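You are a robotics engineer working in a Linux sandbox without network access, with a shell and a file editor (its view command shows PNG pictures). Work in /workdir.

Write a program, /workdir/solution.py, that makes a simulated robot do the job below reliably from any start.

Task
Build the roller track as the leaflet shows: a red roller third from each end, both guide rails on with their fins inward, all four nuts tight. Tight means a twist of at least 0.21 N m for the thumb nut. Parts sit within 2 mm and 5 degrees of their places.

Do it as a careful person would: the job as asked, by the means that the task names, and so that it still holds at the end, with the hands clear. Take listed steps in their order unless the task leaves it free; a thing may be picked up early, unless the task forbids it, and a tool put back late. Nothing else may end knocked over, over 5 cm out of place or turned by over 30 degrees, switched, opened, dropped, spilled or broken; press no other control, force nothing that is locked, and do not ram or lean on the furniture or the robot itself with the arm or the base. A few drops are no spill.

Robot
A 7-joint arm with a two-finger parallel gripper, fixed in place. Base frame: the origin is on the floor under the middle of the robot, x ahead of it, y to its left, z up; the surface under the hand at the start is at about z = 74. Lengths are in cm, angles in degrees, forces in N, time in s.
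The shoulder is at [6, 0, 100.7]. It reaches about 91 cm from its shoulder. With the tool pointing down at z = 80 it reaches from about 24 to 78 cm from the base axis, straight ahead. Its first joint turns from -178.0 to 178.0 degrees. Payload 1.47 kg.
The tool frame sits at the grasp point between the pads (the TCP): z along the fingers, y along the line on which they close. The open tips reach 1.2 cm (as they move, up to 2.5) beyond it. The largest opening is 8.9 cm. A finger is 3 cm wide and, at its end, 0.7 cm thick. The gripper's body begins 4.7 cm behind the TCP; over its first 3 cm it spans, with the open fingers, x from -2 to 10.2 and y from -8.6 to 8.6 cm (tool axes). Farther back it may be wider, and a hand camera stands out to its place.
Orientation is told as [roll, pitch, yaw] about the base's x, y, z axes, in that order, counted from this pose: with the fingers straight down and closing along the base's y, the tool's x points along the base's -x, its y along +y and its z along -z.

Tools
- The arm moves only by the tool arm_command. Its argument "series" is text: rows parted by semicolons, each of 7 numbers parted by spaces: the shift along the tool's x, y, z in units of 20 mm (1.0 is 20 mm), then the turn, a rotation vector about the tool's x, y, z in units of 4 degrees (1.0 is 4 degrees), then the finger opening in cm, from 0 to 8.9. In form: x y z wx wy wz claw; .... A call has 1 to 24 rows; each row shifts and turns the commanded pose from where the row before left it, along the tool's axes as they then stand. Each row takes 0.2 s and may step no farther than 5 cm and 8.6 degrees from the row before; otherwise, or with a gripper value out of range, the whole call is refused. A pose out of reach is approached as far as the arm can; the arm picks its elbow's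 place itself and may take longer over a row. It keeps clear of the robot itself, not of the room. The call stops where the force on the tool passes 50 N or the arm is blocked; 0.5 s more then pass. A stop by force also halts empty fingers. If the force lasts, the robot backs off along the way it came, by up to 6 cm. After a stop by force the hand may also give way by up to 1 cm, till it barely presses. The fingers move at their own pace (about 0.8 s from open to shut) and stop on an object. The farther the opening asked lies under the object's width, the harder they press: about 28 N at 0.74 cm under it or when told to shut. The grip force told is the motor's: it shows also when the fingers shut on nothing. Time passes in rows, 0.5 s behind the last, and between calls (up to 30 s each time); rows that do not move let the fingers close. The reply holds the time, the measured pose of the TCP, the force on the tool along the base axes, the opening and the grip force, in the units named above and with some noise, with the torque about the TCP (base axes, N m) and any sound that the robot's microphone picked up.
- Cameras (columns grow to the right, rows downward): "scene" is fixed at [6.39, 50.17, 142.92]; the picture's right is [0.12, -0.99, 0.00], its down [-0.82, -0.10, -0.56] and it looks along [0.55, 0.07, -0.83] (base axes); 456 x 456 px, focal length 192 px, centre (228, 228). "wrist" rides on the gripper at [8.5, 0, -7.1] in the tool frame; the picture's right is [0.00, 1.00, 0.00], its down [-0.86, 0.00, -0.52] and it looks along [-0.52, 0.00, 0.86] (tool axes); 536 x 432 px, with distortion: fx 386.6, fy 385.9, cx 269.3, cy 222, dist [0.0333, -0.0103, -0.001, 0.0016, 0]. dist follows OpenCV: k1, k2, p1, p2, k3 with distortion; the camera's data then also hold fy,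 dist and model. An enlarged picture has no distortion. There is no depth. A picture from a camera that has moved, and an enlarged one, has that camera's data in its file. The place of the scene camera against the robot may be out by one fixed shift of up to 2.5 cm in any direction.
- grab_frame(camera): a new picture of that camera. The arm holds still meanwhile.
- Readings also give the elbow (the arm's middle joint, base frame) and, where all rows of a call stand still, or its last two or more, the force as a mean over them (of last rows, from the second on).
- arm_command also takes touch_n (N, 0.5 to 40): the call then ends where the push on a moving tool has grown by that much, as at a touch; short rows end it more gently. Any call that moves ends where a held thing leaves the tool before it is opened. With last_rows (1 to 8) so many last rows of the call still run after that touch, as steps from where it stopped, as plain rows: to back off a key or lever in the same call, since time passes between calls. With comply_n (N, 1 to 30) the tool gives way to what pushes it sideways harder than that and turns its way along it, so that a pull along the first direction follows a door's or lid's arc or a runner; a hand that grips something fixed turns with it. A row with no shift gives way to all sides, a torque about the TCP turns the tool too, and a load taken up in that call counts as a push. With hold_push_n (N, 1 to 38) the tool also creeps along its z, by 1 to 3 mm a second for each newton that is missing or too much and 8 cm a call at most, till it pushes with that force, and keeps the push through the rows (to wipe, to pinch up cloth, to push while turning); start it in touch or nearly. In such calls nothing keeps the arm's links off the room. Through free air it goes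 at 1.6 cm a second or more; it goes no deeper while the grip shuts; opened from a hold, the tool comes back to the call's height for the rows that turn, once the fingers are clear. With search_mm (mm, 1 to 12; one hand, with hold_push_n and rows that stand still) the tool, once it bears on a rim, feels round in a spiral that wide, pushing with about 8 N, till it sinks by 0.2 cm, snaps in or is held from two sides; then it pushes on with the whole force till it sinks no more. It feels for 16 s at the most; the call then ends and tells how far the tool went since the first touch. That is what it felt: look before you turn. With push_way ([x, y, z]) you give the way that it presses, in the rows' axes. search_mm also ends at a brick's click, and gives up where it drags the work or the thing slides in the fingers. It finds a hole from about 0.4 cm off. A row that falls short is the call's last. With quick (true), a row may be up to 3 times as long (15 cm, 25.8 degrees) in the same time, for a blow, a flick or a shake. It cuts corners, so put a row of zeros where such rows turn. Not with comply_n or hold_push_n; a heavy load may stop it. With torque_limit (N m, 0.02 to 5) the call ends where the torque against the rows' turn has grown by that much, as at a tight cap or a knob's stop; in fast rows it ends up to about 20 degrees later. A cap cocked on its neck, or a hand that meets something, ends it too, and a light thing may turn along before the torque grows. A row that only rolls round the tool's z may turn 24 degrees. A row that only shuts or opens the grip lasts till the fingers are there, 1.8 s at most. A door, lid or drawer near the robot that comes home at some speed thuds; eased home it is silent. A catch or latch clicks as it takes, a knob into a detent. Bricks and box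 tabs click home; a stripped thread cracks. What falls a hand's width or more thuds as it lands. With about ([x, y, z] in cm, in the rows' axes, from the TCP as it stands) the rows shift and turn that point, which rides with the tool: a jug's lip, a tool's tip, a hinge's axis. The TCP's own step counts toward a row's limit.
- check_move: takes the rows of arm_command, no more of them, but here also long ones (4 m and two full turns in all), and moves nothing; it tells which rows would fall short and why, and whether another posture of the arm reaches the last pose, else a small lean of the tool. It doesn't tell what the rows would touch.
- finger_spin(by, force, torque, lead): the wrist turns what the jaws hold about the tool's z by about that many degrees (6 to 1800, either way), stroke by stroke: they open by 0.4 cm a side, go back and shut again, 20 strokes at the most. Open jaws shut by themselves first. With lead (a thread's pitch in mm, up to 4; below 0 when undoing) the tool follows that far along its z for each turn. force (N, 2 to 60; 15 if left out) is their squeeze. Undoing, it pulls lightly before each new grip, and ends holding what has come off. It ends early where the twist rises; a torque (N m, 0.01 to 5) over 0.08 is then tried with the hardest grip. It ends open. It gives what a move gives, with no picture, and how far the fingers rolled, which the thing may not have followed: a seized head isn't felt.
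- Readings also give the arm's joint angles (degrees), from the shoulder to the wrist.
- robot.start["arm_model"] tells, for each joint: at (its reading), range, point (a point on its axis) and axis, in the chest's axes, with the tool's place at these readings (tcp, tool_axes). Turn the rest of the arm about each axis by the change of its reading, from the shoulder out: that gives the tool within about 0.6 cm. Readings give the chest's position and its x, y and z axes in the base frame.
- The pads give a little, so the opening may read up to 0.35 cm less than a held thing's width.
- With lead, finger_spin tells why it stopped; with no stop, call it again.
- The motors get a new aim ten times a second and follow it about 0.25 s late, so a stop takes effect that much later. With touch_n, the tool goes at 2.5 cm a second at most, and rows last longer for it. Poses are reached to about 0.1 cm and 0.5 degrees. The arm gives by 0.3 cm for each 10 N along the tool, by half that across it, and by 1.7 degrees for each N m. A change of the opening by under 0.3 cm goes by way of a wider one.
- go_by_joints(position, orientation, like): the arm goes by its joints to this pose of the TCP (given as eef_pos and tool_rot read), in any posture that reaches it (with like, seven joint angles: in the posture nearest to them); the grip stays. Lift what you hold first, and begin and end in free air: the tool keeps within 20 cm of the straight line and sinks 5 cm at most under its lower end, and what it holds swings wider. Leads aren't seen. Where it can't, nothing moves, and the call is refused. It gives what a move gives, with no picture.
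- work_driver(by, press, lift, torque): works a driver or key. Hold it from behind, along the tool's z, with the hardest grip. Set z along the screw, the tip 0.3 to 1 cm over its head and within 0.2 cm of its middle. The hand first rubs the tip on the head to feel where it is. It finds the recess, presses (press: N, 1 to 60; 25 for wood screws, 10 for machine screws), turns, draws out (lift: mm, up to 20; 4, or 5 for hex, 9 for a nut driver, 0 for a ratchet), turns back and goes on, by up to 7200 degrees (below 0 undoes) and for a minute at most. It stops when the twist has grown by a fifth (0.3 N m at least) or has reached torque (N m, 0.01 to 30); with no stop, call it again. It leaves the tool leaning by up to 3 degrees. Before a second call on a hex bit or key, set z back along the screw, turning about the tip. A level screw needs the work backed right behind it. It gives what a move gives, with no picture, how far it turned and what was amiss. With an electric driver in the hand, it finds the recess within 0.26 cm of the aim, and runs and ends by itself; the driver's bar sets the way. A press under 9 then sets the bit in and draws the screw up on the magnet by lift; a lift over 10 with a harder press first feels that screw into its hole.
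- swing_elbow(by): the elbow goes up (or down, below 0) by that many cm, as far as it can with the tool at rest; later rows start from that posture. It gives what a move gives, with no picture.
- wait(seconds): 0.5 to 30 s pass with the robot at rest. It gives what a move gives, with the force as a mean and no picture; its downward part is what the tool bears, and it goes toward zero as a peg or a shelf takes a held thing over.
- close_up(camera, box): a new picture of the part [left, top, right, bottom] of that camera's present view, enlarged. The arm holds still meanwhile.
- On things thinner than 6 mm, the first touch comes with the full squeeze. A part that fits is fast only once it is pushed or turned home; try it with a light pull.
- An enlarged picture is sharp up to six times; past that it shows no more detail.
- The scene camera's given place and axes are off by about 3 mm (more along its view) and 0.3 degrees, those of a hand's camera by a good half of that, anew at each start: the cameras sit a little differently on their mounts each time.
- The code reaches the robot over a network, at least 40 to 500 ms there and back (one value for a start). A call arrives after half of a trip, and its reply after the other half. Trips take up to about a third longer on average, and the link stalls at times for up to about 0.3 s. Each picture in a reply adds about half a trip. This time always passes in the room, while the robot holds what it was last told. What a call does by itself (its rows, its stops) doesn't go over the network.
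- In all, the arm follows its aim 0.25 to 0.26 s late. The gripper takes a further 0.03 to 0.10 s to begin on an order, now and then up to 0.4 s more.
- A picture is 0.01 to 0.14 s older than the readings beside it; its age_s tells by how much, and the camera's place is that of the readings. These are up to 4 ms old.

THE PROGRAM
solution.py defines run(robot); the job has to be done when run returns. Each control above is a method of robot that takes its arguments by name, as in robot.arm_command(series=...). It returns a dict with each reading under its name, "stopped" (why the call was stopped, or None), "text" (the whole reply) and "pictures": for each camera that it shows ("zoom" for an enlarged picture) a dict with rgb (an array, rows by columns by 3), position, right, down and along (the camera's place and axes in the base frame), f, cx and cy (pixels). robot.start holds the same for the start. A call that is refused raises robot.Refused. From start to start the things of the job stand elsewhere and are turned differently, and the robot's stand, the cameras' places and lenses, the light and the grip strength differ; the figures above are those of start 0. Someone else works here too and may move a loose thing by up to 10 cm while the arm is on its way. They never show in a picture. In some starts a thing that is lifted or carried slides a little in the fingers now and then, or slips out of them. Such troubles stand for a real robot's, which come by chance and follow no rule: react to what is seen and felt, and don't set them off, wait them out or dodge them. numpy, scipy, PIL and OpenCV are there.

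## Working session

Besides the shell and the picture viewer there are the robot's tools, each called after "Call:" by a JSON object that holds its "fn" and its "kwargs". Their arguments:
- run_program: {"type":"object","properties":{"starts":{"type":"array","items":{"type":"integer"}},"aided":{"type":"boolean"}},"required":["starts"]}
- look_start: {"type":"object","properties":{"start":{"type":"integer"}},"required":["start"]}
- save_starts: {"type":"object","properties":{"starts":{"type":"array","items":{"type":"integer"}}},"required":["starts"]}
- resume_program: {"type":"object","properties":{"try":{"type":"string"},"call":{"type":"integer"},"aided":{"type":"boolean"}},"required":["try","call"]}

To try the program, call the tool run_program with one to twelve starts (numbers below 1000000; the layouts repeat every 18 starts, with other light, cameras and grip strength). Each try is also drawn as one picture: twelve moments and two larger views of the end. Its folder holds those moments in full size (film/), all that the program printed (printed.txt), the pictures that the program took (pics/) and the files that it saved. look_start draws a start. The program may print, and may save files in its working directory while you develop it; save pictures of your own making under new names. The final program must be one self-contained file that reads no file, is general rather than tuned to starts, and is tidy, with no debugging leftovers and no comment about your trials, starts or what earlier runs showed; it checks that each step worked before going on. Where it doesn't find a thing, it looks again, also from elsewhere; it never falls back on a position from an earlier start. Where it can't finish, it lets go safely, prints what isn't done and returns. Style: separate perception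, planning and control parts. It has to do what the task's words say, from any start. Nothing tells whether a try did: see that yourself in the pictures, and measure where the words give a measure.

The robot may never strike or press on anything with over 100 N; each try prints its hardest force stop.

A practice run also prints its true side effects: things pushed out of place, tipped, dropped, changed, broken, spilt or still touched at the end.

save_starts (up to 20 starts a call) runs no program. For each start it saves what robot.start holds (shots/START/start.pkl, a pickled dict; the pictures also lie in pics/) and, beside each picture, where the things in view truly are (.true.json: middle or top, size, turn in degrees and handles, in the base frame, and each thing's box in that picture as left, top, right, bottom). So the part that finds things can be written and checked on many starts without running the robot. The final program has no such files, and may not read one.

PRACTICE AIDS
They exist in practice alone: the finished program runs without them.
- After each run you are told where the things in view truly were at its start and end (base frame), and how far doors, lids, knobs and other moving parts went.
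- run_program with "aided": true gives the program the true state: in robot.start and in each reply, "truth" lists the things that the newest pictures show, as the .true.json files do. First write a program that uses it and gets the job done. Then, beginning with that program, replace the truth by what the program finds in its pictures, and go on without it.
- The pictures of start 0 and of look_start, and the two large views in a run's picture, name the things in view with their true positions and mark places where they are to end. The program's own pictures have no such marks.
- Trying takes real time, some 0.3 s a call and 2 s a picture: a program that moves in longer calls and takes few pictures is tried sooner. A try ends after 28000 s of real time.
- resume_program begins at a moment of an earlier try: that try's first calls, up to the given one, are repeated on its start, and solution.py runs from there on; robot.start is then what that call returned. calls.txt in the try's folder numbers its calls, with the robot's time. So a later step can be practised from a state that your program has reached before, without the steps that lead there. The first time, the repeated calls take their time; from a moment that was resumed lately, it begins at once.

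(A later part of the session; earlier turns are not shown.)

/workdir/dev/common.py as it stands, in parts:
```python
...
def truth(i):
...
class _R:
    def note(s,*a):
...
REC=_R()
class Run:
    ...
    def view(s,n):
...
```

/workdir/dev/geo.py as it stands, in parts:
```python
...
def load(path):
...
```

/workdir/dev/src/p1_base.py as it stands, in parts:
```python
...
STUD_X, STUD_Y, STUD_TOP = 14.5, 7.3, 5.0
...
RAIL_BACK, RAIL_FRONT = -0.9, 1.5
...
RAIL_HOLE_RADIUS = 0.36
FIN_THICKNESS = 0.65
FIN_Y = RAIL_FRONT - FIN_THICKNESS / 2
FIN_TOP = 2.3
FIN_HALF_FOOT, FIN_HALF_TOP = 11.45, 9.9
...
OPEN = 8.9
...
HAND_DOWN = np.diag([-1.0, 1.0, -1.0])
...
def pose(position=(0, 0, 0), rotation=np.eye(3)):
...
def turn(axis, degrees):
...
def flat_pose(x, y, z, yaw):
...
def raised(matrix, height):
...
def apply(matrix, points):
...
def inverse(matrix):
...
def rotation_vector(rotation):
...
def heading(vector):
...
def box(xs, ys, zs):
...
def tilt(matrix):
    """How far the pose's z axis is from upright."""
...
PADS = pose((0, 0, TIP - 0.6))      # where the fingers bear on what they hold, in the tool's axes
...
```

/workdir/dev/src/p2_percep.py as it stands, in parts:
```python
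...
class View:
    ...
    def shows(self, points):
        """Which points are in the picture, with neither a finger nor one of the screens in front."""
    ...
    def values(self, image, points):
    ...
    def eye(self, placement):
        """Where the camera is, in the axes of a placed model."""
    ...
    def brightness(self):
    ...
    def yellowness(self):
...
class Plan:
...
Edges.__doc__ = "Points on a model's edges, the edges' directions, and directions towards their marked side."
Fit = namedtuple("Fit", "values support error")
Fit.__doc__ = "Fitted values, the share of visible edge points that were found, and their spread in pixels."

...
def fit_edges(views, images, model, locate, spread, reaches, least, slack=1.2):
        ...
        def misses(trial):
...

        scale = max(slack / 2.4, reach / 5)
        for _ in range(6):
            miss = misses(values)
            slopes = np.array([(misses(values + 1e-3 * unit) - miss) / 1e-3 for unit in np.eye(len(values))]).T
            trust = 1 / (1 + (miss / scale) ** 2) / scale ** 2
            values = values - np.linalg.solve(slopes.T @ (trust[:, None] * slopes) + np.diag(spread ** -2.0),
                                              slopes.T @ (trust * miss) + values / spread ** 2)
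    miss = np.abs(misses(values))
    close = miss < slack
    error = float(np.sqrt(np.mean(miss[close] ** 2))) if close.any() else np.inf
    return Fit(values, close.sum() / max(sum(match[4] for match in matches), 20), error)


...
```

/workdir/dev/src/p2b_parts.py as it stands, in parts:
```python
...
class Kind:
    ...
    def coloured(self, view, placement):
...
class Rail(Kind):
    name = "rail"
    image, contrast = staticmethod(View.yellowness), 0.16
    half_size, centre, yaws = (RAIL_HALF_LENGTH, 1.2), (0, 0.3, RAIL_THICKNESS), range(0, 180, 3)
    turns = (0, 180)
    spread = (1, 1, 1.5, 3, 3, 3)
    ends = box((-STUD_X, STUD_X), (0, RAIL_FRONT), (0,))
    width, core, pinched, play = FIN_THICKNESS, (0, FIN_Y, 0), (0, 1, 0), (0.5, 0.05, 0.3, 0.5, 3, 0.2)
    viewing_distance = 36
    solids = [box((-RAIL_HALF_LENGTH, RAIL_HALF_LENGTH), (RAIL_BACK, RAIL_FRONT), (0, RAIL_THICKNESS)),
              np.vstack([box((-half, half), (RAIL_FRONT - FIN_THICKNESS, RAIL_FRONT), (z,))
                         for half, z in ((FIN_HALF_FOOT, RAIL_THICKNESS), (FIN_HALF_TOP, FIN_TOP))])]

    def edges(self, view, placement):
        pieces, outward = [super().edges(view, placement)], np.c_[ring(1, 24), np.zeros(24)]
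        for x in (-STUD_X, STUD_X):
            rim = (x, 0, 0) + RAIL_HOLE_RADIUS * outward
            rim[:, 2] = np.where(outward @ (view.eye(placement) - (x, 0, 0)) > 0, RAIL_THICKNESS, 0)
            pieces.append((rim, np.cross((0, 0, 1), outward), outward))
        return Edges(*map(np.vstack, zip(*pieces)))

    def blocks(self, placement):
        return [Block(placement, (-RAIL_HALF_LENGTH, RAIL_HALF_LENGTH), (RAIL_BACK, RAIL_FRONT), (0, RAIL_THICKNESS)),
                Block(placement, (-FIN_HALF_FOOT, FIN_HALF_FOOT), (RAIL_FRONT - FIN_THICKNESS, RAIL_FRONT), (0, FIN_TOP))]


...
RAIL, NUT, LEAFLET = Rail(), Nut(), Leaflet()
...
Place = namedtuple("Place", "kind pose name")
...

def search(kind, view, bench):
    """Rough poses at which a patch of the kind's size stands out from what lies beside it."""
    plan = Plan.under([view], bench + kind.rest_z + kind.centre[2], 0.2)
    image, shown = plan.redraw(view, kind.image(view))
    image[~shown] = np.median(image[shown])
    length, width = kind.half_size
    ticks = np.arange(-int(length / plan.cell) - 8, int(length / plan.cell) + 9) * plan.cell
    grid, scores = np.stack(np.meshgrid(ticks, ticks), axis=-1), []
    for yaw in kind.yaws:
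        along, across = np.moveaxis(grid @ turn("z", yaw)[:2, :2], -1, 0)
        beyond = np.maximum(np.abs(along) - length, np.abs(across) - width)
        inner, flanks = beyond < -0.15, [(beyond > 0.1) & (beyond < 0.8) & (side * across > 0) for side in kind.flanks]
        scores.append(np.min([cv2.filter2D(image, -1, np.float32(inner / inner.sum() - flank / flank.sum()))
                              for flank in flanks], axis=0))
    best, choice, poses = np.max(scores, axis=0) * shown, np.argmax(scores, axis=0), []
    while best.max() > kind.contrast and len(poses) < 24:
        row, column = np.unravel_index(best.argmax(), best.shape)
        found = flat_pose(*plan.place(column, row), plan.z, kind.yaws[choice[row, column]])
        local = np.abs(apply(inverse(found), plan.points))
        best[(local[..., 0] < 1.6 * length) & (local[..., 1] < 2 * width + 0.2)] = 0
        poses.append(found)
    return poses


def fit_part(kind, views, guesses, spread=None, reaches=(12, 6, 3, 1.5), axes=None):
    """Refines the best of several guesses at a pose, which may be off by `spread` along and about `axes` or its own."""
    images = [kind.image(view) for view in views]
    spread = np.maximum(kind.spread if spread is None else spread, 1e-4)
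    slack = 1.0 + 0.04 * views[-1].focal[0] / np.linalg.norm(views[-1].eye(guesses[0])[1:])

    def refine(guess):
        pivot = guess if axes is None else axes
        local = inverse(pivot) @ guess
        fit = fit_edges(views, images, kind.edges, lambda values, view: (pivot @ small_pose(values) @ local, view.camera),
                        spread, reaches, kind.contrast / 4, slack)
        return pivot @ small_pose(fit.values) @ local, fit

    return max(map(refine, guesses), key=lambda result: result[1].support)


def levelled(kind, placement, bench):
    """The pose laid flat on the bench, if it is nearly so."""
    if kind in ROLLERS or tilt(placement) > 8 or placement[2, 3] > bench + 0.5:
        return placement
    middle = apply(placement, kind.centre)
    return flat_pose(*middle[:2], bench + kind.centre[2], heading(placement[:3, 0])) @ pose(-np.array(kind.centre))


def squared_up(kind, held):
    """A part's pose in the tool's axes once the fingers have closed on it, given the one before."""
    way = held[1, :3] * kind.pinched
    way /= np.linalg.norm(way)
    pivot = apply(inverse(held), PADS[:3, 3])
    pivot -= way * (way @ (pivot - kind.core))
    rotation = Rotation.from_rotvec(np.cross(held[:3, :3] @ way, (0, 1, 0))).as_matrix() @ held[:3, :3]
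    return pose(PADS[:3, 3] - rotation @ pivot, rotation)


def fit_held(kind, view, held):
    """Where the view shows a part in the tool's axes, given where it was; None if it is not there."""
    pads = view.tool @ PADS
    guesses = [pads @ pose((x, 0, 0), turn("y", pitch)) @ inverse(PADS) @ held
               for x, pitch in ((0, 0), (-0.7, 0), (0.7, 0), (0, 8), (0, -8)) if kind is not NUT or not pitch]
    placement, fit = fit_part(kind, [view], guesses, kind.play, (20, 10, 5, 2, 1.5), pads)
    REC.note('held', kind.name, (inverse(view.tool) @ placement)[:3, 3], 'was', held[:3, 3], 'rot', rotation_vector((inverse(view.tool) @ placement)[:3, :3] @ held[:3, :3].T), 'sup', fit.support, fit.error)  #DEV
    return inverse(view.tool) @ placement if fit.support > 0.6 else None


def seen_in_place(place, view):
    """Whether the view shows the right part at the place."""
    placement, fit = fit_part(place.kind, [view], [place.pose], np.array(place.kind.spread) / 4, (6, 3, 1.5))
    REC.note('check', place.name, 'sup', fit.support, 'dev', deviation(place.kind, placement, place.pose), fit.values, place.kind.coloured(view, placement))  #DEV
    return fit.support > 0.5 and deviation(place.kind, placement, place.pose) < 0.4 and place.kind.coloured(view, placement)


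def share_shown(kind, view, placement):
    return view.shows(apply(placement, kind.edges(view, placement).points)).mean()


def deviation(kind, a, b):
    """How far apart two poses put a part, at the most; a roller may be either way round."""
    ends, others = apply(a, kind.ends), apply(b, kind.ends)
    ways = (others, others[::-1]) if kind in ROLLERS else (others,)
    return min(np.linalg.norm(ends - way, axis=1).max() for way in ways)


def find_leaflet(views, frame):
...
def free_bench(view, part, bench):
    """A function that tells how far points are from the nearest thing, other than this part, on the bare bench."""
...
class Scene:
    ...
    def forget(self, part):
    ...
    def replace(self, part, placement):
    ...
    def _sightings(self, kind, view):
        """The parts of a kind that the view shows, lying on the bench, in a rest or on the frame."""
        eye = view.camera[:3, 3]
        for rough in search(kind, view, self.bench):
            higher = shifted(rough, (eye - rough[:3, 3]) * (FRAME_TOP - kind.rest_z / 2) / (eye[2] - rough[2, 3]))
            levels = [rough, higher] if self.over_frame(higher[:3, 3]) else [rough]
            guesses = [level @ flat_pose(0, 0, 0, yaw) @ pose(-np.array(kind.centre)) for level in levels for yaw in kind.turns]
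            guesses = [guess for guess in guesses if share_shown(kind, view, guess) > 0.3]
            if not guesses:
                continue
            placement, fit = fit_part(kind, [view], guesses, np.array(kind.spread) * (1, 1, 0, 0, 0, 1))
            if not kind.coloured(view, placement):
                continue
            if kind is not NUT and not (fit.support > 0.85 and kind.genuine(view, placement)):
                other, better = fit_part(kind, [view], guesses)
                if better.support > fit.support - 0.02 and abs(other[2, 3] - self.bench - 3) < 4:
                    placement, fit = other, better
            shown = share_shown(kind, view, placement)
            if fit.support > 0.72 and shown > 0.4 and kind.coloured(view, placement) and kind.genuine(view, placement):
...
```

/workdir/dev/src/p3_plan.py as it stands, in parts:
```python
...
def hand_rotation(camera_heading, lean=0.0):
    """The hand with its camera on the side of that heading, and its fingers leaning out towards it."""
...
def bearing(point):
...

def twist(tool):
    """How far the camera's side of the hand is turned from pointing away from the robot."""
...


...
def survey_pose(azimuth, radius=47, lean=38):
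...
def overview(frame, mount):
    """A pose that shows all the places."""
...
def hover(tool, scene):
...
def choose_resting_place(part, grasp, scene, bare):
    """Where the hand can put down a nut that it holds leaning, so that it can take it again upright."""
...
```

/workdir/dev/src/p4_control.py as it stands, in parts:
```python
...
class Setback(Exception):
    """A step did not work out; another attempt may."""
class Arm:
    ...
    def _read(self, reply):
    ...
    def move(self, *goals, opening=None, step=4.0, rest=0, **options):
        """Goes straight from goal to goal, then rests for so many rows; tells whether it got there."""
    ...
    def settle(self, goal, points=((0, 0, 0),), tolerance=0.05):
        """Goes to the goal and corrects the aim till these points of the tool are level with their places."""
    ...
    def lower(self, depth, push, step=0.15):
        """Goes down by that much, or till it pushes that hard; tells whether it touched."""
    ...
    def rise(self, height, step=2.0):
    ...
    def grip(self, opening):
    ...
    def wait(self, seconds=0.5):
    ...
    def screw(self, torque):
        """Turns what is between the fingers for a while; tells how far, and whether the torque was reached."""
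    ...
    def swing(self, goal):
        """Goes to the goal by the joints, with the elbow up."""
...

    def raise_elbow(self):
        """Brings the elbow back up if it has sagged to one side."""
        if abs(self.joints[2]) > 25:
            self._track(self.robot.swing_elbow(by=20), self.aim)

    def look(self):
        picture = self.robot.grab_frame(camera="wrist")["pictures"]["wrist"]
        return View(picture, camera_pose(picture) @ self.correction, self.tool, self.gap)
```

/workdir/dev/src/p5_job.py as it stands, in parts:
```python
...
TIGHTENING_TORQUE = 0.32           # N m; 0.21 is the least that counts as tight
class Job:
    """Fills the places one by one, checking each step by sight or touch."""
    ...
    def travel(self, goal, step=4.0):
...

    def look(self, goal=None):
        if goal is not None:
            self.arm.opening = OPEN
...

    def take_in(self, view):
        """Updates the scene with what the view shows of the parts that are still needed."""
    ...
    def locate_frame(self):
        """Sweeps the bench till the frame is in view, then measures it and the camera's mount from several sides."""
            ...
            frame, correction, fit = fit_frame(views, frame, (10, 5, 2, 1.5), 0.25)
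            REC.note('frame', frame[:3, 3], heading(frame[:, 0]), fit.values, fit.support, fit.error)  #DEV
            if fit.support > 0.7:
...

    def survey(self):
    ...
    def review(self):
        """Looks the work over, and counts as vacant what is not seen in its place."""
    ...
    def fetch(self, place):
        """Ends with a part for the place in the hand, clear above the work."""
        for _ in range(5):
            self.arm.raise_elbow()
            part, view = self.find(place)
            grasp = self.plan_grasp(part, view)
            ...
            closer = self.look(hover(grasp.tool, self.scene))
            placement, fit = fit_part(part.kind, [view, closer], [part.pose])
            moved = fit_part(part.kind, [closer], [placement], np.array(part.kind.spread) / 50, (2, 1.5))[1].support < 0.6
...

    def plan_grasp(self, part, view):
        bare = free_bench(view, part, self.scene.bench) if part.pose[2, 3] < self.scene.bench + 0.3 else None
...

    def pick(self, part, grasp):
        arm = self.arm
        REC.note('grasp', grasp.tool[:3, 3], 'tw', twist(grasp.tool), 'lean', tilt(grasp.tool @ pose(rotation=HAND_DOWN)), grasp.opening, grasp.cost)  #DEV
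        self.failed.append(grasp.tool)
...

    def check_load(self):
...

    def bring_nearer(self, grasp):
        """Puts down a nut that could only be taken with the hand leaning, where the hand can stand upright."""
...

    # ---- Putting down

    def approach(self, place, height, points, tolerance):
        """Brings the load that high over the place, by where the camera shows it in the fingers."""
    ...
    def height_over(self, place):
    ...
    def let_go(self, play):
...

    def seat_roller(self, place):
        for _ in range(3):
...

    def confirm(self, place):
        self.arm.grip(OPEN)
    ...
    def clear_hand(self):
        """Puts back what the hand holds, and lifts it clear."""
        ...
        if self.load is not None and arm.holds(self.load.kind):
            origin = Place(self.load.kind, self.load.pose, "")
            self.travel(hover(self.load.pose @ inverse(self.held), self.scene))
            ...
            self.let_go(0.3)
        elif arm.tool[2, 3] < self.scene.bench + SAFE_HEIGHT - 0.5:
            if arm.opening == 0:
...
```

View /workdir/dev/v.png

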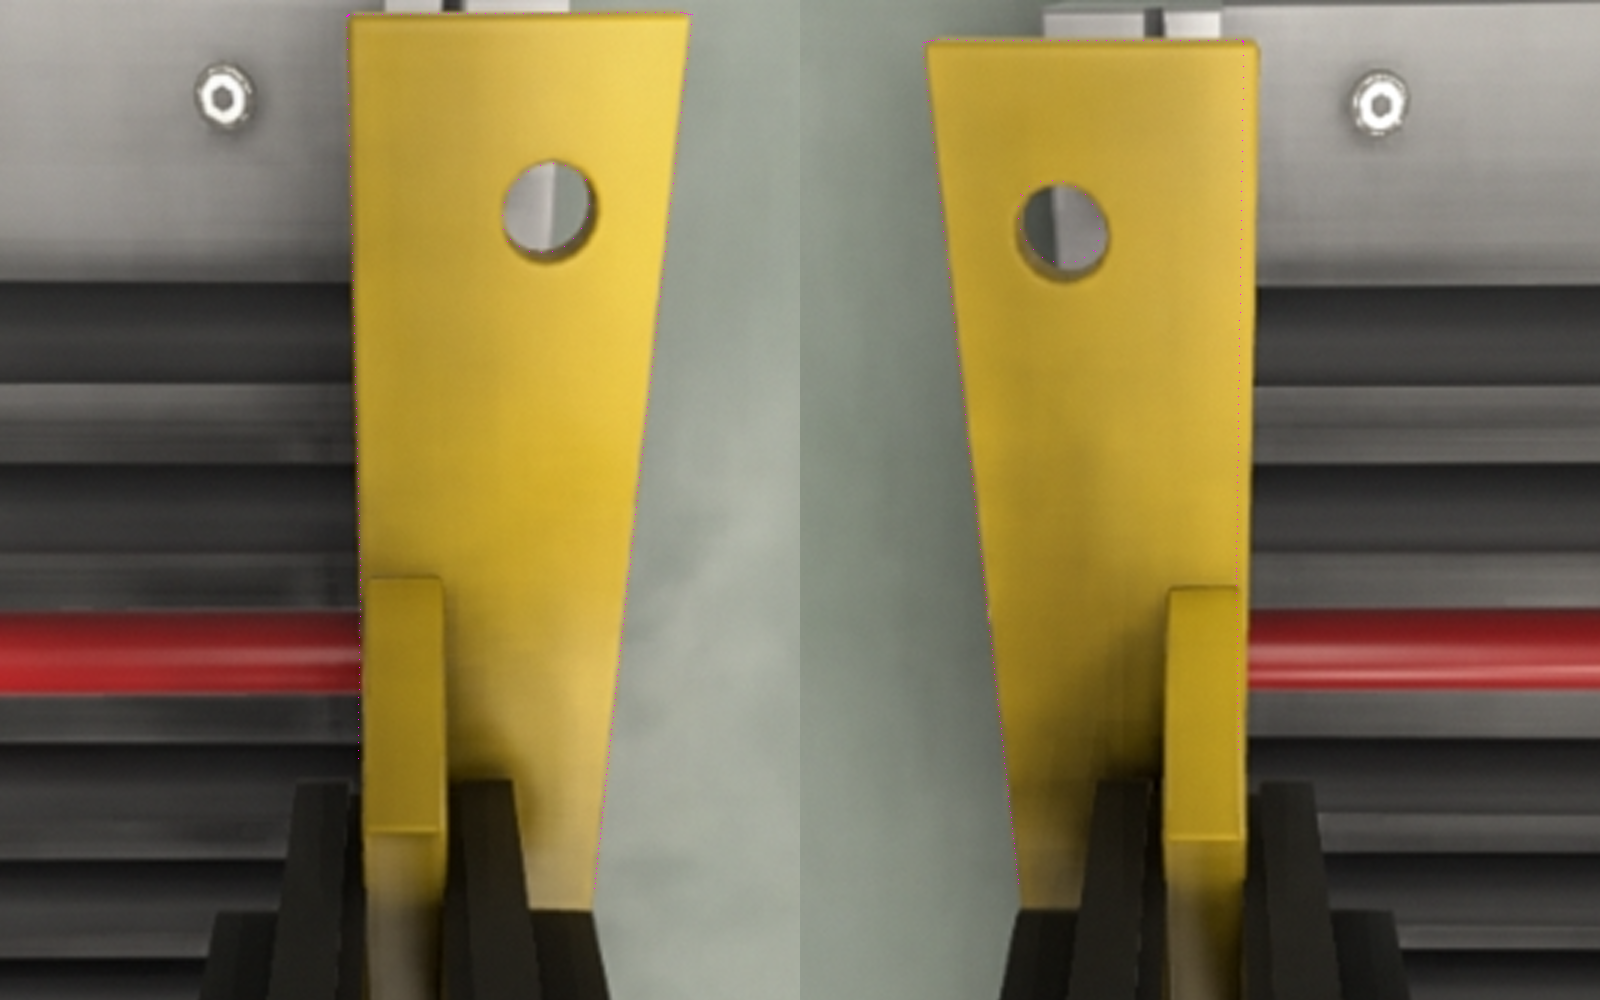

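```bash
cd /workdir/dev; cat > t1.py <<'E'
from common import *
print({t['name']:t['size'] for t in truth(2)})
R=Run('013_start2')
def section(v,p,x,z,lo=-1.6,hi=2.2):
    ys=np.arange(lo,hi,0.005); pts=apply(p,np.c_[np.full(len(ys),x),ys,np.full(len(ys),z)])
    out=[]
    for img in (v.yellowness(),v.brightness()):
        prof=np.mean([v.values(img,pts+p[:3,0]*d) for d in (-.06,0,.06)],0); g=np.convolve(np.gradient(prof),np.ones(9)/9,'same'); g[:10]=g[-10:]=0
        out.append([round(ys[k],3) for k in range(1,len(g)-1) if abs(g[k])>0.3*np.abs(g).max() and abs(g[k])==np.abs(g[max(0,k-25):k+25]).max()])
    return out
for n,h in ((344,pose((-7.993,1.15,3.139),np.diag([1,-1,-1.]))),(364,pose((-8.098,-1.15,3.243),HAND_DOWN))):
    v=R.view(n); s=np.sign(h[0,0]); p=v.tool@h
    for x,z in ((14.5,.45),(13,.45),(9.7,2.3)): print(n,x,section(v,p,s*x,z))
for n in (335,337,355,357,351,353,373,375):
    v=R.view(n)
    g={335:flat_pose(62.35,-5,74,-90),337:flat_pose(62.35,-5,74,-90),355:flat_pose(56.5,-4.44,74,96.8),357:flat_pose(56.5,-4.44,74,96.8)}.get(n) 
    if g is None: g=R.frame@flat_pose(0,-7.3,3.6,0) if n<360 else R.frame@flat_pose(0,7.3,3.6,180)
    p,f=fit_part(RAIL,[v],[g],(1,1,0,0,0,3))
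    for x in (-14.5,14.5):
        if v.shows(apply(p,[(x,0,0)])).all(): print(n,x,v.eye(p).round(1),section(v,p,x,.45))
E
python3 t1.py | sed 's/np.float64//g'
```

```text
{'roller': [1.4, 12.9, 1.4], 'brake roller': [1.4, 12.9, 1.4], 'guide rail': [31.6, 2.4, 2.3], 'thumb nut': [2.8, 2.8, 1.4], 'roller rest': [16.4, 13.2, 1.9]}
344 14.5 [[(-0.92), (-0.33), (0.33), (1.5)], [(-0.37), (-0.035), (1.47)]]
344 13 [[(-0.92), (1.52)], [(1.505)]]
344 9.7 [[(-0.53), (0.715), (1.475)], [(0.1), (0.735), (1.445)]]
364 14.5 [[(-0.835), (-0.25), (0.42), (1.59)], [(-0.29), (0.025), (0.465), (1.57)]]
364 13 [[(-0.85), (1.615)], [(-0.82), (1.59)]]
364 9.7 [[(-0.44), (0.175), (0.8), (1.57)], [(0.665), (0.825), (1.545)]]
335 -14.5 [ 0.2  6.  35.4] [[(-0.92), (-0.1), (0.25), (1.64)], [(-0.295), (0.365), (1.495)]]
335 14.5 [ 0.2  6.  35.4] [[(-0.875), (-0.12), (0.24), (1.61)], [(-0.325), (-0.12), (0.32), (1.505)]]
337 14.5 [16.1  1.1 17.2] [[(-0.94), (-0.32), (0.295), (1.54)], [(-0.9), (-0.365), (0.34), (1.47)]]
355 -14.5 [-1.1 -5.  35.6] [[(-0.955), (-0.225), (0.23), (1.61)], [(-0.86), (-0.305), (0.34), (1.525)]]
355 14.5 [-1.1 -5.  35.6] [[(-0.98), (-0.21), (0.185), (1.6)], [(-0.885), (-0.31), (0.33), (1.5)]]
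357 -14.5 [-16.3   1.3  17.1] [[(-0.945), (-0.29), (0.3), (1.52)], [(-0.9), (-0.36), (0.34), (1.48)]]
351 14.5 [16.2  1.2 15.9] [[(-0.925), (-0.355), (0.34), (1.535)], [(-0.89), (-0.315), (0.095), (0.38), (1.495)]]
353 -14.5 [ 0.6  5.6 35.6] [[(-0.915), (-0.165), (0.31), (1.65)], [(-0.85), (-0.3), (0.405), (1.54), (1.91)]]
353 14.5 [ 0.6  5.6 35.6] [[(-0.91), (-0.28), (0.25), (1.64)], [(-0.85), (-0.195), (0.005), (0.435), (1.55), (1.915)]]
373 -14.5 [-16.3   1.2  16.3] [[(-0.905), (-0.39), (0.34), (1.555)], [(-0.86), (-0.3), (0.22), (0.4), (1.525)]]
375 -14.5 [-0.4 -5.2 35.6] [[(-1.02), (-0.265), (0.245), (1.535)], [(-1.125), (-0.915), (-0.285), (-0.01), (0.245), (1.465)]]
375 14.5 [-0.4 -5.2 35.6] [[(-1.03), (-0.28), (0.275), (1.605)], [(-1.1), (-0.93), (-0.36), (0.195), (0.385), (1.53)]]
```

```bash
cd /workdir/runs; for d in 008_start* 010* 012*; do echo $d $(stat -c %y $d/solution.py | cut -c12-19) $(stat -c %y $d/film.png | cut -c12-19) $(ls -tr $d/*.pkl | head -1 | xargs stat -c %y | cut -c12-19) $(ls -tr $d/*.pkl | tail -1 | xargs stat -c %y | cut -c12-19); done; ls -l --time-style=full-iso 013_start2/p00{02,13,15,17}*.pkl 013_start2/p0{1,2,3}0*.pkl 2>/dev/null | cut -c30-; df -h /workdir | tail -1; du -sh 013_start2; nproc
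```

```text
008_start0 14:31:06 00:00:00 14:31:22 14:31:22
008_start1 14:31:31 00:00:00 14:31:47 14:31:47
008_start2 14:31:31 00:00:00 14:31:47 14:31:47
008_start3 14:31:32 00:00:00 14:31:48 14:31:48
008_start4 14:31:53 00:00:00 14:32:11 14:32:11
008_start5 14:31:07 00:00:00 14:31:24 14:31:24
008_start6 14:31:07 00:00:00 14:31:24 14:31:24
008_start7 14:31:06 00:00:00 14:31:23 14:31:23
008_start8 14:31:33 00:00:00 14:31:51 14:31:51
010_start2 14:39:40 00:00:00 14:39:47 14:41:53
010_start6 14:39:39 00:00:00 14:39:46 14:41:50
012_start2 14:52:39 00:00:00 14:52:45 14:57:24
85 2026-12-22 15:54:47.946525600 +0000 013_start2/p0013.pkl
81 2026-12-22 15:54:52.782678769 +0000 013_start2/p0015.pkl
87 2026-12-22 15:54:56.997591544 +0000 013_start2/p0017.pkl
87 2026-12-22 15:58:33.170623673 +0000 013_start2/p0105.pkl
81 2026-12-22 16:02:11.173446934 +0000 013_start2/p0201.pkl
80 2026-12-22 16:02:25.974552447 +0000 013_start2/p0208.pkl
80 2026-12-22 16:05:39.173455707 +0000 013_start2/p0301.pkl
77 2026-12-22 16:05:54.383983373 +0000 013_start2/p0308.pkl
/dev/vda        252G  1.8G   80G   3% /
102M	013_start2
2
```

```bash
cd /workdir/dev; python3 - <<'E'
def sub(p,*pairs):
    p='src/'+p; s=open(p).read()
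    for a,b in zip(pairs[::2],pairs[1::2]):
        assert s.count(a)==1,(p,a,s.count(a)); s=s.replace(a,b)
    open(p,'w').write(s)
open('ed.py','w').write('''def sub(p,*pairs):
    p='/workdir/dev/src/'+p; s=open(p).read()
    for a,b in zip(pairs[::2],pairs[1::2]):
        assert s.count(a)==1,(p,a,s.count(a)); s=s.replace(a,b)
    open(p,'w').write(s)
def cut(p,start,end,new):
    p='/workdir/dev/src/'+p; s=open(p).read()
    assert s.count(start)==1,(start,s.count(start)); i=s.index(start); j=s.index(end,i+1) if end else len(s)
    open(p,'w').write(s[:i]+new+s[j:])
''')
exec(open('ed.py').read())
sub('p1_base.py','''FIN_THICKNESS = 0.65
FIN_Y = RAIL_FRONT - FIN_THICKNESS / 2
''','''FIN_Y, FIN_THICKNESS = 1.1, 0.7
FIN_FACES = (FIN_Y - FIN_THICKNESS / 2, FIN_Y + FIN_THICKNESS / 2)
''')
sub('p2_percep.py','''Fit = namedtuple("Fit", "values support error")
Fit.__doc__ = "Fitted values, the share of visible edge points that were found, and their spread in pixels."''',
'''Fit = namedtuple("Fit", "values found support")
Fit.__doc__ = "Fitted values, how many edge points were found, and their share of those in view."''',
'''    miss = np.abs(misses(values))
    close = miss < slack
    error = float(np.sqrt(np.mean(miss[close] ** 2))) if close.any() else np.inf
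    return Fit(values, close.sum() / max(sum(match[4] for match in matches), 20), error)''',
'''    found = np.sum(np.abs(misses(values)) < slack)
    return Fit(values, found, found / max(sum(match[4] for match in matches), 20))''')
sub('p2b_parts.py','box((-half, half), (RAIL_FRONT - FIN_THICKNESS, RAIL_FRONT), (z,))','box((-half, half), FIN_FACES, (z,))',
'(-FIN_HALF_FOOT, FIN_HALF_FOOT), (RAIL_FRONT - FIN_THICKNESS, RAIL_FRONT), (0, FIN_TOP))','(-FIN_HALF_FOOT, FIN_HALF_FOOT), FIN_FACES, (0, FIN_TOP))',
'key=lambda result: result[1].support)','key=lambda result: result[1].support * np.sqrt(result[1].found))',
'(0.5, 0.05, 0.3, 0.5, 3, 0.2)','(0.5, 0.05, 0.3, 0, 3, 0.1)')
cut('p2b_parts.py','def levelled(','def squared_up(','''def refit(part, views, bench):
    """The part's pose by several views, level on the bench or in its rest if it is nearly so."""
    kind = part.kind
    placement = fit_part(kind, views, [part.pose])[0]
    middle, height = apply(placement, kind.centre), bench + kind.rest_z + kind.centre[2]
    level = flat_pose(*middle[:2], height, heading(placement[:3, 0])) @ pose(-np.array(kind.centre))
    REC.note('refit', placement[:3, 3], 'tilt', tilt(placement), 'dev', deviation(kind, level, placement))  #DEV
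    if deviation(kind, level, placement) > 0.65:
        return placement
    return fit_part(kind, views, [level], np.multiply(kind.spread, LEVEL), (6, 3, 1.5))[0]


def still_there(part, view):
    return fit_part(part.kind, [view], [part.pose], np.multiply(part.kind.spread, 0.05), (3, 1.5))[1].support > 0.6


''')
cut('p2b_parts.py','def fit_held(','def share_shown(','''def fit_held(kind, view, held):
    """Where the view shows a part in the tool's axes, given where it was; None if it is not there."""
    pads, reaches = view.tool @ PADS, (20, 10, 5, 2, 1.5)

    def guesses(pitches):
        return [pads @ pose((x, 0, 0), turn("y", pitch)) @ inverse(PADS) @ held
                for x, pitch in product((0, -0.7, 0.7), pitches)]

    placement, fit = fit_part(kind, [view], guesses([0]), np.multiply(kind.play, LEVEL), reaches, pads)
    REC.note('held', kind.name, (inverse(view.tool) @ placement)[:3, 3], 'was', held[:3, 3], 'sup', fit.support)  #DEV
    if kind is not NUT:
        slid, better = fit_part(kind, [view], guesses([0, -8, 8]), kind.play, reaches, pads)
        REC.note('   free', (inverse(view.tool) @ slid)[:3, 3], 'rot', rotation_vector((inverse(view.tool) @ slid)[:3, :3] @ held[:3, :3].T), 'sup', better.support, 'dev', deviation(kind, slid, placement))  #DEV
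        if deviation(kind, slid, placement) > 0.45 or fit.support < better.support - 0.2:
            placement, fit = slid, better
    return squared_up(kind, inverse(view.tool) @ placement) if fit.support > 0.6 else None


def seen_in_place(place, view):
    """Whether the view shows the right part at the place; one view tells height less well than the rest."""
    kind = place.kind
    placement, fit = fit_part(kind, [view], [place.pose], np.multiply(kind.spread, 0.2), (6, 3, 1.5))
    off = np.abs(apply(placement, kind.ends) - apply(place.pose, kind.ends)).max(axis=0)
    REC.note('check', place.name, 'sup', fit.support, 'off', off, kind.coloured(view, placement))  #DEV
    return fit.support > 0.5 and np.all(off < (0.35, 0.35, 0.7)) and kind.coloured(view, placement)


''')
sub('p2b_parts.py','np.array(kind.spread) * (1, 1, 0, 0, 0, 1))','np.multiply(kind.spread, LEVEL))',
'''def search(kind, view, bench):''','''LEVEL = (1, 1, 0, 0, 0, 1)         # the freedom of a thing that stays level


def search(kind, view, bench):''')
cut('p4_control.py','    def raise_elbow(','    def look(','')
sub('p5_job.py',', fit.values, fit.support, fit.error)',', fit.values, fit.support)',
'self.arm.raise_elbow()\n            part, view','self.raise_elbow()\n            part, view',
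'''    def look(self, goal=None):''','''    def raise_elbow(self):
        """Brings the elbow back up if it has wandered to one side."""
        if abs(self.arm.joints[2]) > 40:
            above = overview(self.scene.frame, self.arm.mount)
            self.travel(above)
            self.arm.swing(above)

    def look(self, goal=None):''')
cut('p5_job.py','            placement, fit = fit_part(part.kind, [view, closer]','    def plan_grasp(','''            part = self.scene.replace(part, refit(part, [view, closer], self.scene.bench))
            if not still_there(part, closer):
                REC.note('moved')  #DEV
                self.scene.forget(part)
                self.take_in(closer)
                continue
            grasp = self.plan_grasp(part, view)
            if grasp is None:
                continue
            if part.kind is NUT and lean_of(grasp.tool) > 4:
                self.bring_nearer(part, grasp, view)
                continue
            return self.pick(part, grasp)
        raise Setback("could not get hold of the part")

''')
cut('p5_job.py','    def bring_nearer(','    # ---- Putting down','''    def bring_nearer(self, part, grasp, view):
        """Takes a nut with the hand leaning, and puts it down where the hand can take it upright."""
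        spot = choose_resting_place(part, grasp, self.scene, free_bench(view, part, self.scene.bench))
        if spot is None:
            view = self.look(survey_pose(bearing(part.pose[:3, 3]), 56, 35))
            spot = choose_resting_place(part, grasp, self.scene, free_bench(view, part, self.scene.bench))
        if spot is None:
            self.failed.append(grasp.tool)
            raise Setback("there is no free spot for the nut")
        self.pick(part, grasp)
        self.put_down(spot @ inverse(grasp.tool) @ part.pose)

''')
sub('p5_job.py','tilt(grasp.tool @ pose(rotation=HAND_DOWN))','lean_of(grasp.tool)')
cut('p5_job.py','    def seat_roller(','    def confirm(','''    def put_down(self, placement):
        """Leaves the load lying loose at that pose."""
        arm, tool = self.arm, placement @ inverse(self.held)
        self.travel(hover(tool, self.scene), step=3.0)
        arm.settle(raised(tool, 1.5), tolerance=0.1)
        arm.lower(2.0, 3)
        self.check_load()
        self.scene.parts.append(self.load._replace(pose=placement))
        self.let_go(0.3)

    def press_home(self, place, slack):
        """Lowers the load, a little harder each time that it catches on an edge; tells whether it went home."""
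        for push in (4, 7, 7):
            self.arm.lower(self.height_over(place) + 0.3, push)
            self.check_load()
            REC.note('height', self.height_over(place), apply(inverse(place.pose), apply(self.arm.tool @ self.held, place.kind.ends))[[0, -1]])  #DEV
            if self.height_over(place) < slack:
                return True
        self.arm.rise(2)
        return False

    def seat_roller(self, place):
        for _ in range(3):
            self.approach(place, 1.4, place.kind.ends, 0.08)
            if self.press_home(place, 0.35):
                return self.let_go(0.25)
        raise Setback("the roller does not go into its slots")

    def seat_rail(self, place):
        for _ in range(3):
            self.approach(place, 1.9, box((-STUD_X, STUD_X), (0,), (0,)), 0.07)
            if self.press_home(place, 0.45):
                return self.let_go(0.4)
        raise Setback("the rail does not go over its studs")

    def seat_nut(self, place):
        arm = self.arm
        self.approach(place, 1.3, [(0, 0, 0)], 0.05)
        arm.lower(self.height_over(place) - 0.4, 3, step=0.1)
        self.check_load()
        REC.note('height', self.height_over(place), apply(inverse(place.pose), (arm.tool @ self.held)[:3, 3]))  #DEV
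        arm.look()  #DEV
        self.load = None
        self.tighten(place)

    def tighten(self, place):
        arm = self.arm
        for _ in range(5):
            rolled, tight = arm.screw(TIGHTENING_TORQUE)
            arm.look()  #DEV
            if tight:
                break
            arm.move(pose((*place.pose[:2, 3], arm.tool[2, 3]), hand_rotation(heading(arm.tool[:3, 0]))))
        else:
            raise Setback("the nut does not get tight")
        arm.move(hover(arm.aim, self.scene), step=1.5)

''')
cut('p5_job.py','            origin = Place(self.load.kind','        elif arm.tool[2, 3]','''            self.put_down(self.load.pose)
''')
sub('p3_plan.py','def twist(tool):','''def lean_of(tool):
    return 180 - tilt(tool)


def twist(tool):''')
E
cat > x_nut.py <<'E'

def run(robot):
    job=Job(robot); arm=job.arm
    job.locate_frame(); job.survey()
    job.stages=[job.stages[3]]
    for k,place in enumerate(job.stages[0]):
        for attempt in range(2):
            try:
                REC.note('=====',place.name,attempt)
                job.fetch(place)
                off=[(0,0,0),(0.15,0,0),(0,0.22,0),(0,0,0)][k] if attempt==0 else (0,0,0)
                job.approach(place._replace(pose=place.pose@pose(off)),1.3,[(0,0,0)],0.05)
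                for push in (3,7):
                    arm.lower(job.height_over(place)-0.3,push,step=0.1); arm.wait()
                    REC.note('height',job.height_over(place),apply(inverse(place.pose),(arm.tool@job.held)[:3,3]))
                arm.look(); job.load=None
                if k in (0,2):
                    arm.grip(4.0); arm.wait(1); arm.look()
                    arm.move(pose((*place.pose[:2,3],arm.tool[2,3]),hand_rotation(heading(arm.tool[:3,0]))))
                if k in (1,2):
                    r=robot.finger_spin(by=700,torque=0.32,lead=1.0); arm._read(r); arm.aim=arm.tool.copy(); arm.opening=4.1; arm.look()
                    arm.move(hover(arm.aim,job.scene)); arm.grip(OPEN); seen_in_place(place,job.look()); job.scene.filled.append(place); break
                if k==3:
                    job.tighten(place); arm.move(raised(arm.aim,-6),step=1.5)
                    for t in (0.25,0.45,0.6,0.8):
                        r=robot.finger_spin(by=200,torque=t,lead=1.0); print(t,r['text'].split('chest axes')[1][40:].replace('\n',' ')); arm._read(r); arm.aim=arm.tool.copy()
                    arm.move(hover(arm.aim,job.scene))
                else: job.tighten(place)
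                job.confirm(place); break
            except Setback as e:
                print(place.name,e); REC.note('SETBACK',str(e)); job.clear_hand()
    job.review()
E
./build.sh x_nut.py; python3 t_plan.py '[0,1,3,5]'
```

```text
0 rail r68 lean0 tw81 room3.1 c0.4; rail r63 lean0 tw-87 room0.4 c1.3; nut r67 lean0 tw-0 room1.6 c0.0; nut r66 lean0 tw0 room3.8 c0.0; nut r73 lean10 tw-0 room3.0 c4.2; nut r77 lean15 tw0 room2.3 c4.9; 0.3
1 rail r68 lean0 tw-83 room1.5 c0.4; rail r65 lean0 tw-82 room2.1 c0.4; nut r36 lean0 tw-0 room1.8 c0.0; nut r65 lean0 tw0 room3.5 c0.0; nut r83 lean50 tw-30 room0.5 c9.9; nut r76 lean15 tw-0 room2.2 c4.9; 0.3
3 rail r63 lean0 tw-68 room3.0 c0.3; rail:DRAG [0. 1. 0.] 10 nut r70 lean0 tw0 room3.0 c0.0; nut r69 lean0 tw70 room0.7 c0.3; nut r64 lean0 tw-0 room2.2 c0.0; nut r75 lean15 tw0 room2.2 c4.9; 0.3
5 rail r65 lean0 tw68 room3.0 c0.3; rail r60 lean0 tw-95 room0.7 c0.9; nut r58 lean0 tw0 room3.0 c0.0; nut r70 lean10 tw-0 room3.4 c4.2; nut r75 lean15 tw-0 room2.2 c4.9; 0.2
```

Call:
{"fn": "run_program", "kwargs": {"starts": [0,1,5,7]}}

```text
start 0: the program ran to its end; ended at 316 s after 171 calls; force stops 0; side effects: none; picture: runs/014_start0/film.png
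truly, at the start (base frame, cm): roller middle [10.1, 53.7, 75.6], turned -27.0 degrees; roller middle [13.1, 52.2, 75.6], turned -27.0 degrees; brake roller middle [21.9, 47.7, 75.6], turned -27.0 degrees; roller middle [16.0, 50.7, 75.6], turned -27.0 degrees; roller middle [18.9, 49.2, 75.6], turned -27.0 degrees; roller middle [50.1, 17.9, 75.6], turned -32.0 degrees; roller middle [52.8, 16.2, 75.6], turned -32.0 degrees; brake roller middle [47.3, 19.7, 75.6], turned -32.0 degrees; roller middle [55.6, 14.4, 75.6], turned -32.0 degrees; roller middle [58.4, 12.6, 75.6], turned -32.0 degrees; guide rail middle [46.2, 47.3, 75.1], turned -44.0 degrees; guide rail middle [49.8, 51.8, 75.1], turned 138.0 degrees; thumb nut middle [26.7, 62.8, 74.7], turned 122.0 degrees; thumb nut middle [33.8, 66.9, 74.7], turned -25.0 degrees; thumb nut middle [62.4, 35.5, 74.7], turned -168.0 degrees; thumb nut middle [74.4, 34.2, 74.7], turned -82.0 degrees
truly, at the end (base frame, cm): roller middle [10.1, 53.7, 75.6], turned -27.0 degrees; roller middle [13.1, 52.2, 75.6], turned -27.0 degrees; brake roller middle [21.9, 47.7, 75.6], turned -27.0 degrees; roller middle [16.0, 50.7, 75.6], turned -27.0 degrees; roller middle [18.9, 49.2, 75.6], turned -27.0 degrees; roller middle [50.1, 17.9, 75.6], turned -32.0 degrees; roller middle [52.8, 16.2, 75.6], turned -32.0 degrees; brake roller middle [47.3, 19.7, 75.6], turned -32.0 degrees; guide rail middle [46.2, 47.3, 75.1], turned -44.0 degrees; guide rail middle [49.8, 51.8, 75.1], turned 138.0 degrees; thumb nut middle [32.0, 60.8, 74.7], turned 122.0 degrees; thumb nut middle [26.7, 58.4, 74.7], turned -22.0 degrees; thumb nut middle [62.3, 35.5, 74.7], turned -164.0 degrees; roller rest middle [16.0, 50.7, 74.9], turned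 -27.0 degrees; roller rest middle [52.8, 16.2, 74.9], turned -32.0 degrees; leaflet middle [64.9, 62.6, 87.3], turned -50.0 degrees
near left nut the part is not where it should be in the fingers
near left nut the part is not where it should be in the fingers
near right nut the part is not where it should be in the fingers
near right nut the part is not where it should be in the fingers
far left nut the fingers did not close on the part
far left nut the part is not where it should be in the fingers
far right nut the part is not where it should be in the fingers
far right nut the part is not where it should be in the fingers

start 1: the program ran to its end; ended at 322 s after 161 calls; force stops 0; side effects: none; picture: runs/014_start1/film.png
truly, at the start (base frame, cm): roller middle [18.6, 59.2, 75.6], turned -40.0 degrees; roller middle [21.1, 57.1, 75.6], turned -40.0 degrees; brake roller middle [28.7, 50.7, 75.6], turned -40.0 degrees; roller middle [23.6, 55.0, 75.6], turned -40.0 degrees; roller middle [26.2, 52.9, 75.6], turned -40.0 degrees; roller middle [61.6, 14.1, 75.6], turned -36.0 degrees; roller middle [64.2, 12.2, 75.6], turned -36.0 degrees; brake roller middle [58.9, 16.0, 75.6], turned -36.0 degrees; roller middle [66.8, 10.3, 75.6], turned -36.0 degrees; roller middle [69.6, 8.3, 75.6], turned -36.0 degrees; guide rail middle [51.6, 45.2, 75.1], turned -45.0 degrees; guide rail middle [54.9, 47.9, 75.1], turned 135.0 degrees; thumb nut middle [26.2, 29.5, 74.7], turned -85.0 degrees; thumb nut middle [36.3, 76.7, 74.7], turned -13.0 degrees; thumb nut middle [65.1, 27.4, 74.7], turned -33.0 degrees; thumb nut middle [80.5, 15.7, 74.7], turned -18.0 degrees
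truly, at the end (base frame, cm): roller middle [18.6, 59.2, 75.6], turned -40.0 degrees; roller middle [21.1, 57.1, 75.6], turned -40.0 degrees; brake roller middle [28.7, 50.7, 75.6], turned -40.0 degrees; roller middle [23.6, 55.0, 75.6], turned -40.0 degrees; roller middle [26.2, 52.9, 75.6], turned -40.0 degrees; roller middle [61.6, 14.1, 75.6], turned -36.0 degrees; roller middle [64.2, 12.2, 75.6], turned -36.0 degrees; brake roller middle [58.9, 16.0, 75.6], turned -36.0 degrees; roller middle [66.8, 10.3, 75.6], turned -36.0 degrees; roller middle [69.6, 8.3, 75.6], turned -36.0 degrees; guide rail middle [51.6, 45.2, 75.1], turned -45.0 degrees; guide rail middle [54.9, 47.9, 75.1], turned 135.0 degrees; thumb nut middle [26.2, 29.5, 74.7], turned -82.0 degrees; thumb nut middle [65.1, 27.6, 74.7], turned -32.0 degrees; thumb nut middle [80.5, 15.7, 74.7], turned -18.0 degrees; roller rest middle [23.7, 55.0, 74.9], turned -40.0 degrees
near left nut the part is not where it should be in the fingers
near left nut the part is not where it should be in the fingers
near right nut the part is not where it should be in the fingers
near right nut the part is not where it should be in the fingers
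far left nut the part is not where it should be in the fingers
far left nut the part is not where it should be in the fingers
far right nut the part is not where it should be in the fingers
far right nut the part is not where it should be in the fingers

start 5: the program ran to its end; ended at 421 s after 202 calls; force stops 1, the hardest at 50 N; side effects: none; picture: runs/014_start5/film.png
truly, at the start (base frame, cm): roller middle [0.1, 60.4, 75.6], turned -36.0 degrees; roller middle [2.7, 58.4, 75.6], turned -36.0 degrees; brake roller middle [10.7, 52.6, 75.6], turned -36.0 degrees; roller middle [5.4, 56.5, 75.6], turned -36.0 degrees; roller middle [8.0, 54.5, 75.6], turned -36.0 degrees; roller middle [42.5, 18.0, 75.6], turned -40.0 degrees; roller middle [44.9, 15.9, 75.6], turned -40.0 degrees; brake roller middle [39.9, 20.1, 75.6], turned -40.0 degrees; roller middle [47.4, 13.8, 75.6], turned -40.0 degrees; roller middle [50.0, 11.6, 75.6], turned -40.0 degrees; guide rail middle [33.9, 52.5, 75.1], turned -41.0 degrees; guide rail middle [39.5, 56.1, 75.1], turned 134.0 degrees; thumb nut middle [21.5, 68.6, 74.7], turned -93.0 degrees; thumb nut middle [15.4, 74.0, 74.7], turned 72.0 degrees; thumb nut middle [52.6, 34.7, 74.7], turned -133.0 degrees; thumb nut middle [62.4, 32.1, 74.7], turned 25.0 degrees
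truly, at the end (base frame, cm): roller middle [0.1, 60.4, 75.6], turned -36.0 degrees; roller middle [2.7, 58.4, 75.6], turned -36.0 degrees; brake roller middle [10.7, 52.6, 75.6], turned -36.0 degrees; roller middle [5.4, 56.5, 75.6], turned -36.0 degrees; roller middle [8.0, 54.5, 75.6], turned -36.0 degrees; roller middle [42.5, 18.0, 75.6], turned -40.0 degrees; roller middle [44.9, 15.9, 75.6], turned -40.0 degrees; brake roller middle [39.9, 20.1, 75.6], turned -40.0 degrees; roller middle [47.4, 13.8, 75.6], turned -40.0 degrees; roller middle [50.0, 11.6, 75.6], turned -40.0 degrees; guide rail middle [33.9, 52.5, 75.1], turned -41.0 degrees; guide rail middle [39.5, 56.1, 75.1], turned 134.0 degrees; thumb nut middle [21.5, 68.4, 74.7], turned -89.0 degrees; thumb nut middle [15.4, 74.0, 74.7], turned 72.0 degrees; thumb nut middle [28.1, 35.6, 75.9], turned -24.0 degrees; thumb nut middle [47.6, 40.4, 74.7], turned 43.0 degrees
near left nut the part is not where it should be in the fingers
near left nut the part is not where it should be in the fingers
near right nut the part is not where it should be in the fingers
near right nut the part is not where it should be in the fingers
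far left nut the part is not where it should be in the fingers
far left nut the part is not where it should be in the fingers
far right nut the nut does not get tight
far right nut the nut does not get tight

start 7: the program ran to its end; ended at 313 s after 178 calls; force stops 0; side effects: none; picture: runs/014_start7/film.png
truly, at the start (base frame, cm): roller middle [22.3, 54.3, 75.6], turned -56.0 degrees; roller middle [24.2, 51.6, 75.6], turned -56.0 degrees; brake roller middle [29.8, 43.4, 75.6], turned -56.0 degrees; roller middle [26.0, 48.8, 75.6], turned -56.0 degrees; roller middle [27.9, 46.1, 75.6], turned -56.0 degrees; roller middle [63.3, 15.3, 75.6], turned -45.0 degrees; roller middle [65.5, 13.0, 75.6], turned -45.0 degrees; brake roller middle [60.9, 17.6, 75.6], turned -45.0 degrees; roller middle [67.9, 10.7, 75.6], turned -45.0 degrees; roller middle [70.3, 8.3, 75.6], turned -45.0 degrees; guide rail middle [54.6, 43.9, 75.1], turned -46.0 degrees; guide rail middle [63.4, 43.9, 75.1], turned 131.0 degrees; thumb nut middle [38.4, 57.9, 74.7], turned -35.0 degrees; thumb nut middle [47.1, 67.1, 74.7], turned 119.0 degrees; thumb nut middle [72.3, 23.9, 74.7], turned -154.0 degrees; roller rest middle [26.1, 48.8, 74.9], turned -56.0 degrees
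truly, at the end (base frame, cm): roller middle [22.3, 54.3, 75.6], turned -56.0 degrees; roller middle [24.2, 51.6, 75.6], turned -56.0 degrees; brake roller middle [29.8, 43.4, 75.6], turned -56.0 degrees; roller middle [26.0, 48.8, 75.6], turned -56.0 degrees; roller middle [27.9, 46.1, 75.6], turned -56.0 degrees; roller middle [63.3, 15.3, 75.6], turned -45.0 degrees; roller middle [65.5, 13.0, 75.6], turned -45.0 degrees; brake roller middle [60.9, 17.6, 75.6], turned -45.0 degrees; roller middle [67.9, 10.7, 75.6], turned -45.0 degrees; roller middle [70.3, 8.3, 75.6], turned -45.0 degrees; guide rail middle [54.6, 43.9, 75.1], turned -46.0 degrees; guide rail middle [63.4, 43.9, 75.1], turned 131.0 degrees; thumb nut middle [38.3, 58.2, 74.7], turned -37.0 degrees; thumb nut middle [47.1, 67.1, 74.7], turned 119.0 degrees; thumb nut middle [70.2, 27.0, 74.7], turned -150.0 degrees; roller rest middle [26.1, 48.8, 74.9], turned -56.0 degrees
near left nut the part is not where it should be in the fingers
near left nut the part is not where it should be in the fingers
near right nut the part is not where it should be in the fingers
near right nut the part is not where it should be in the fingers
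far left nut the part is not where it should be in the fingers
far left nut the part is not where it should be in the fingers
far right nut the part is not where it should be in the fingers
far right nut the part is not where it should be in the fingers
```

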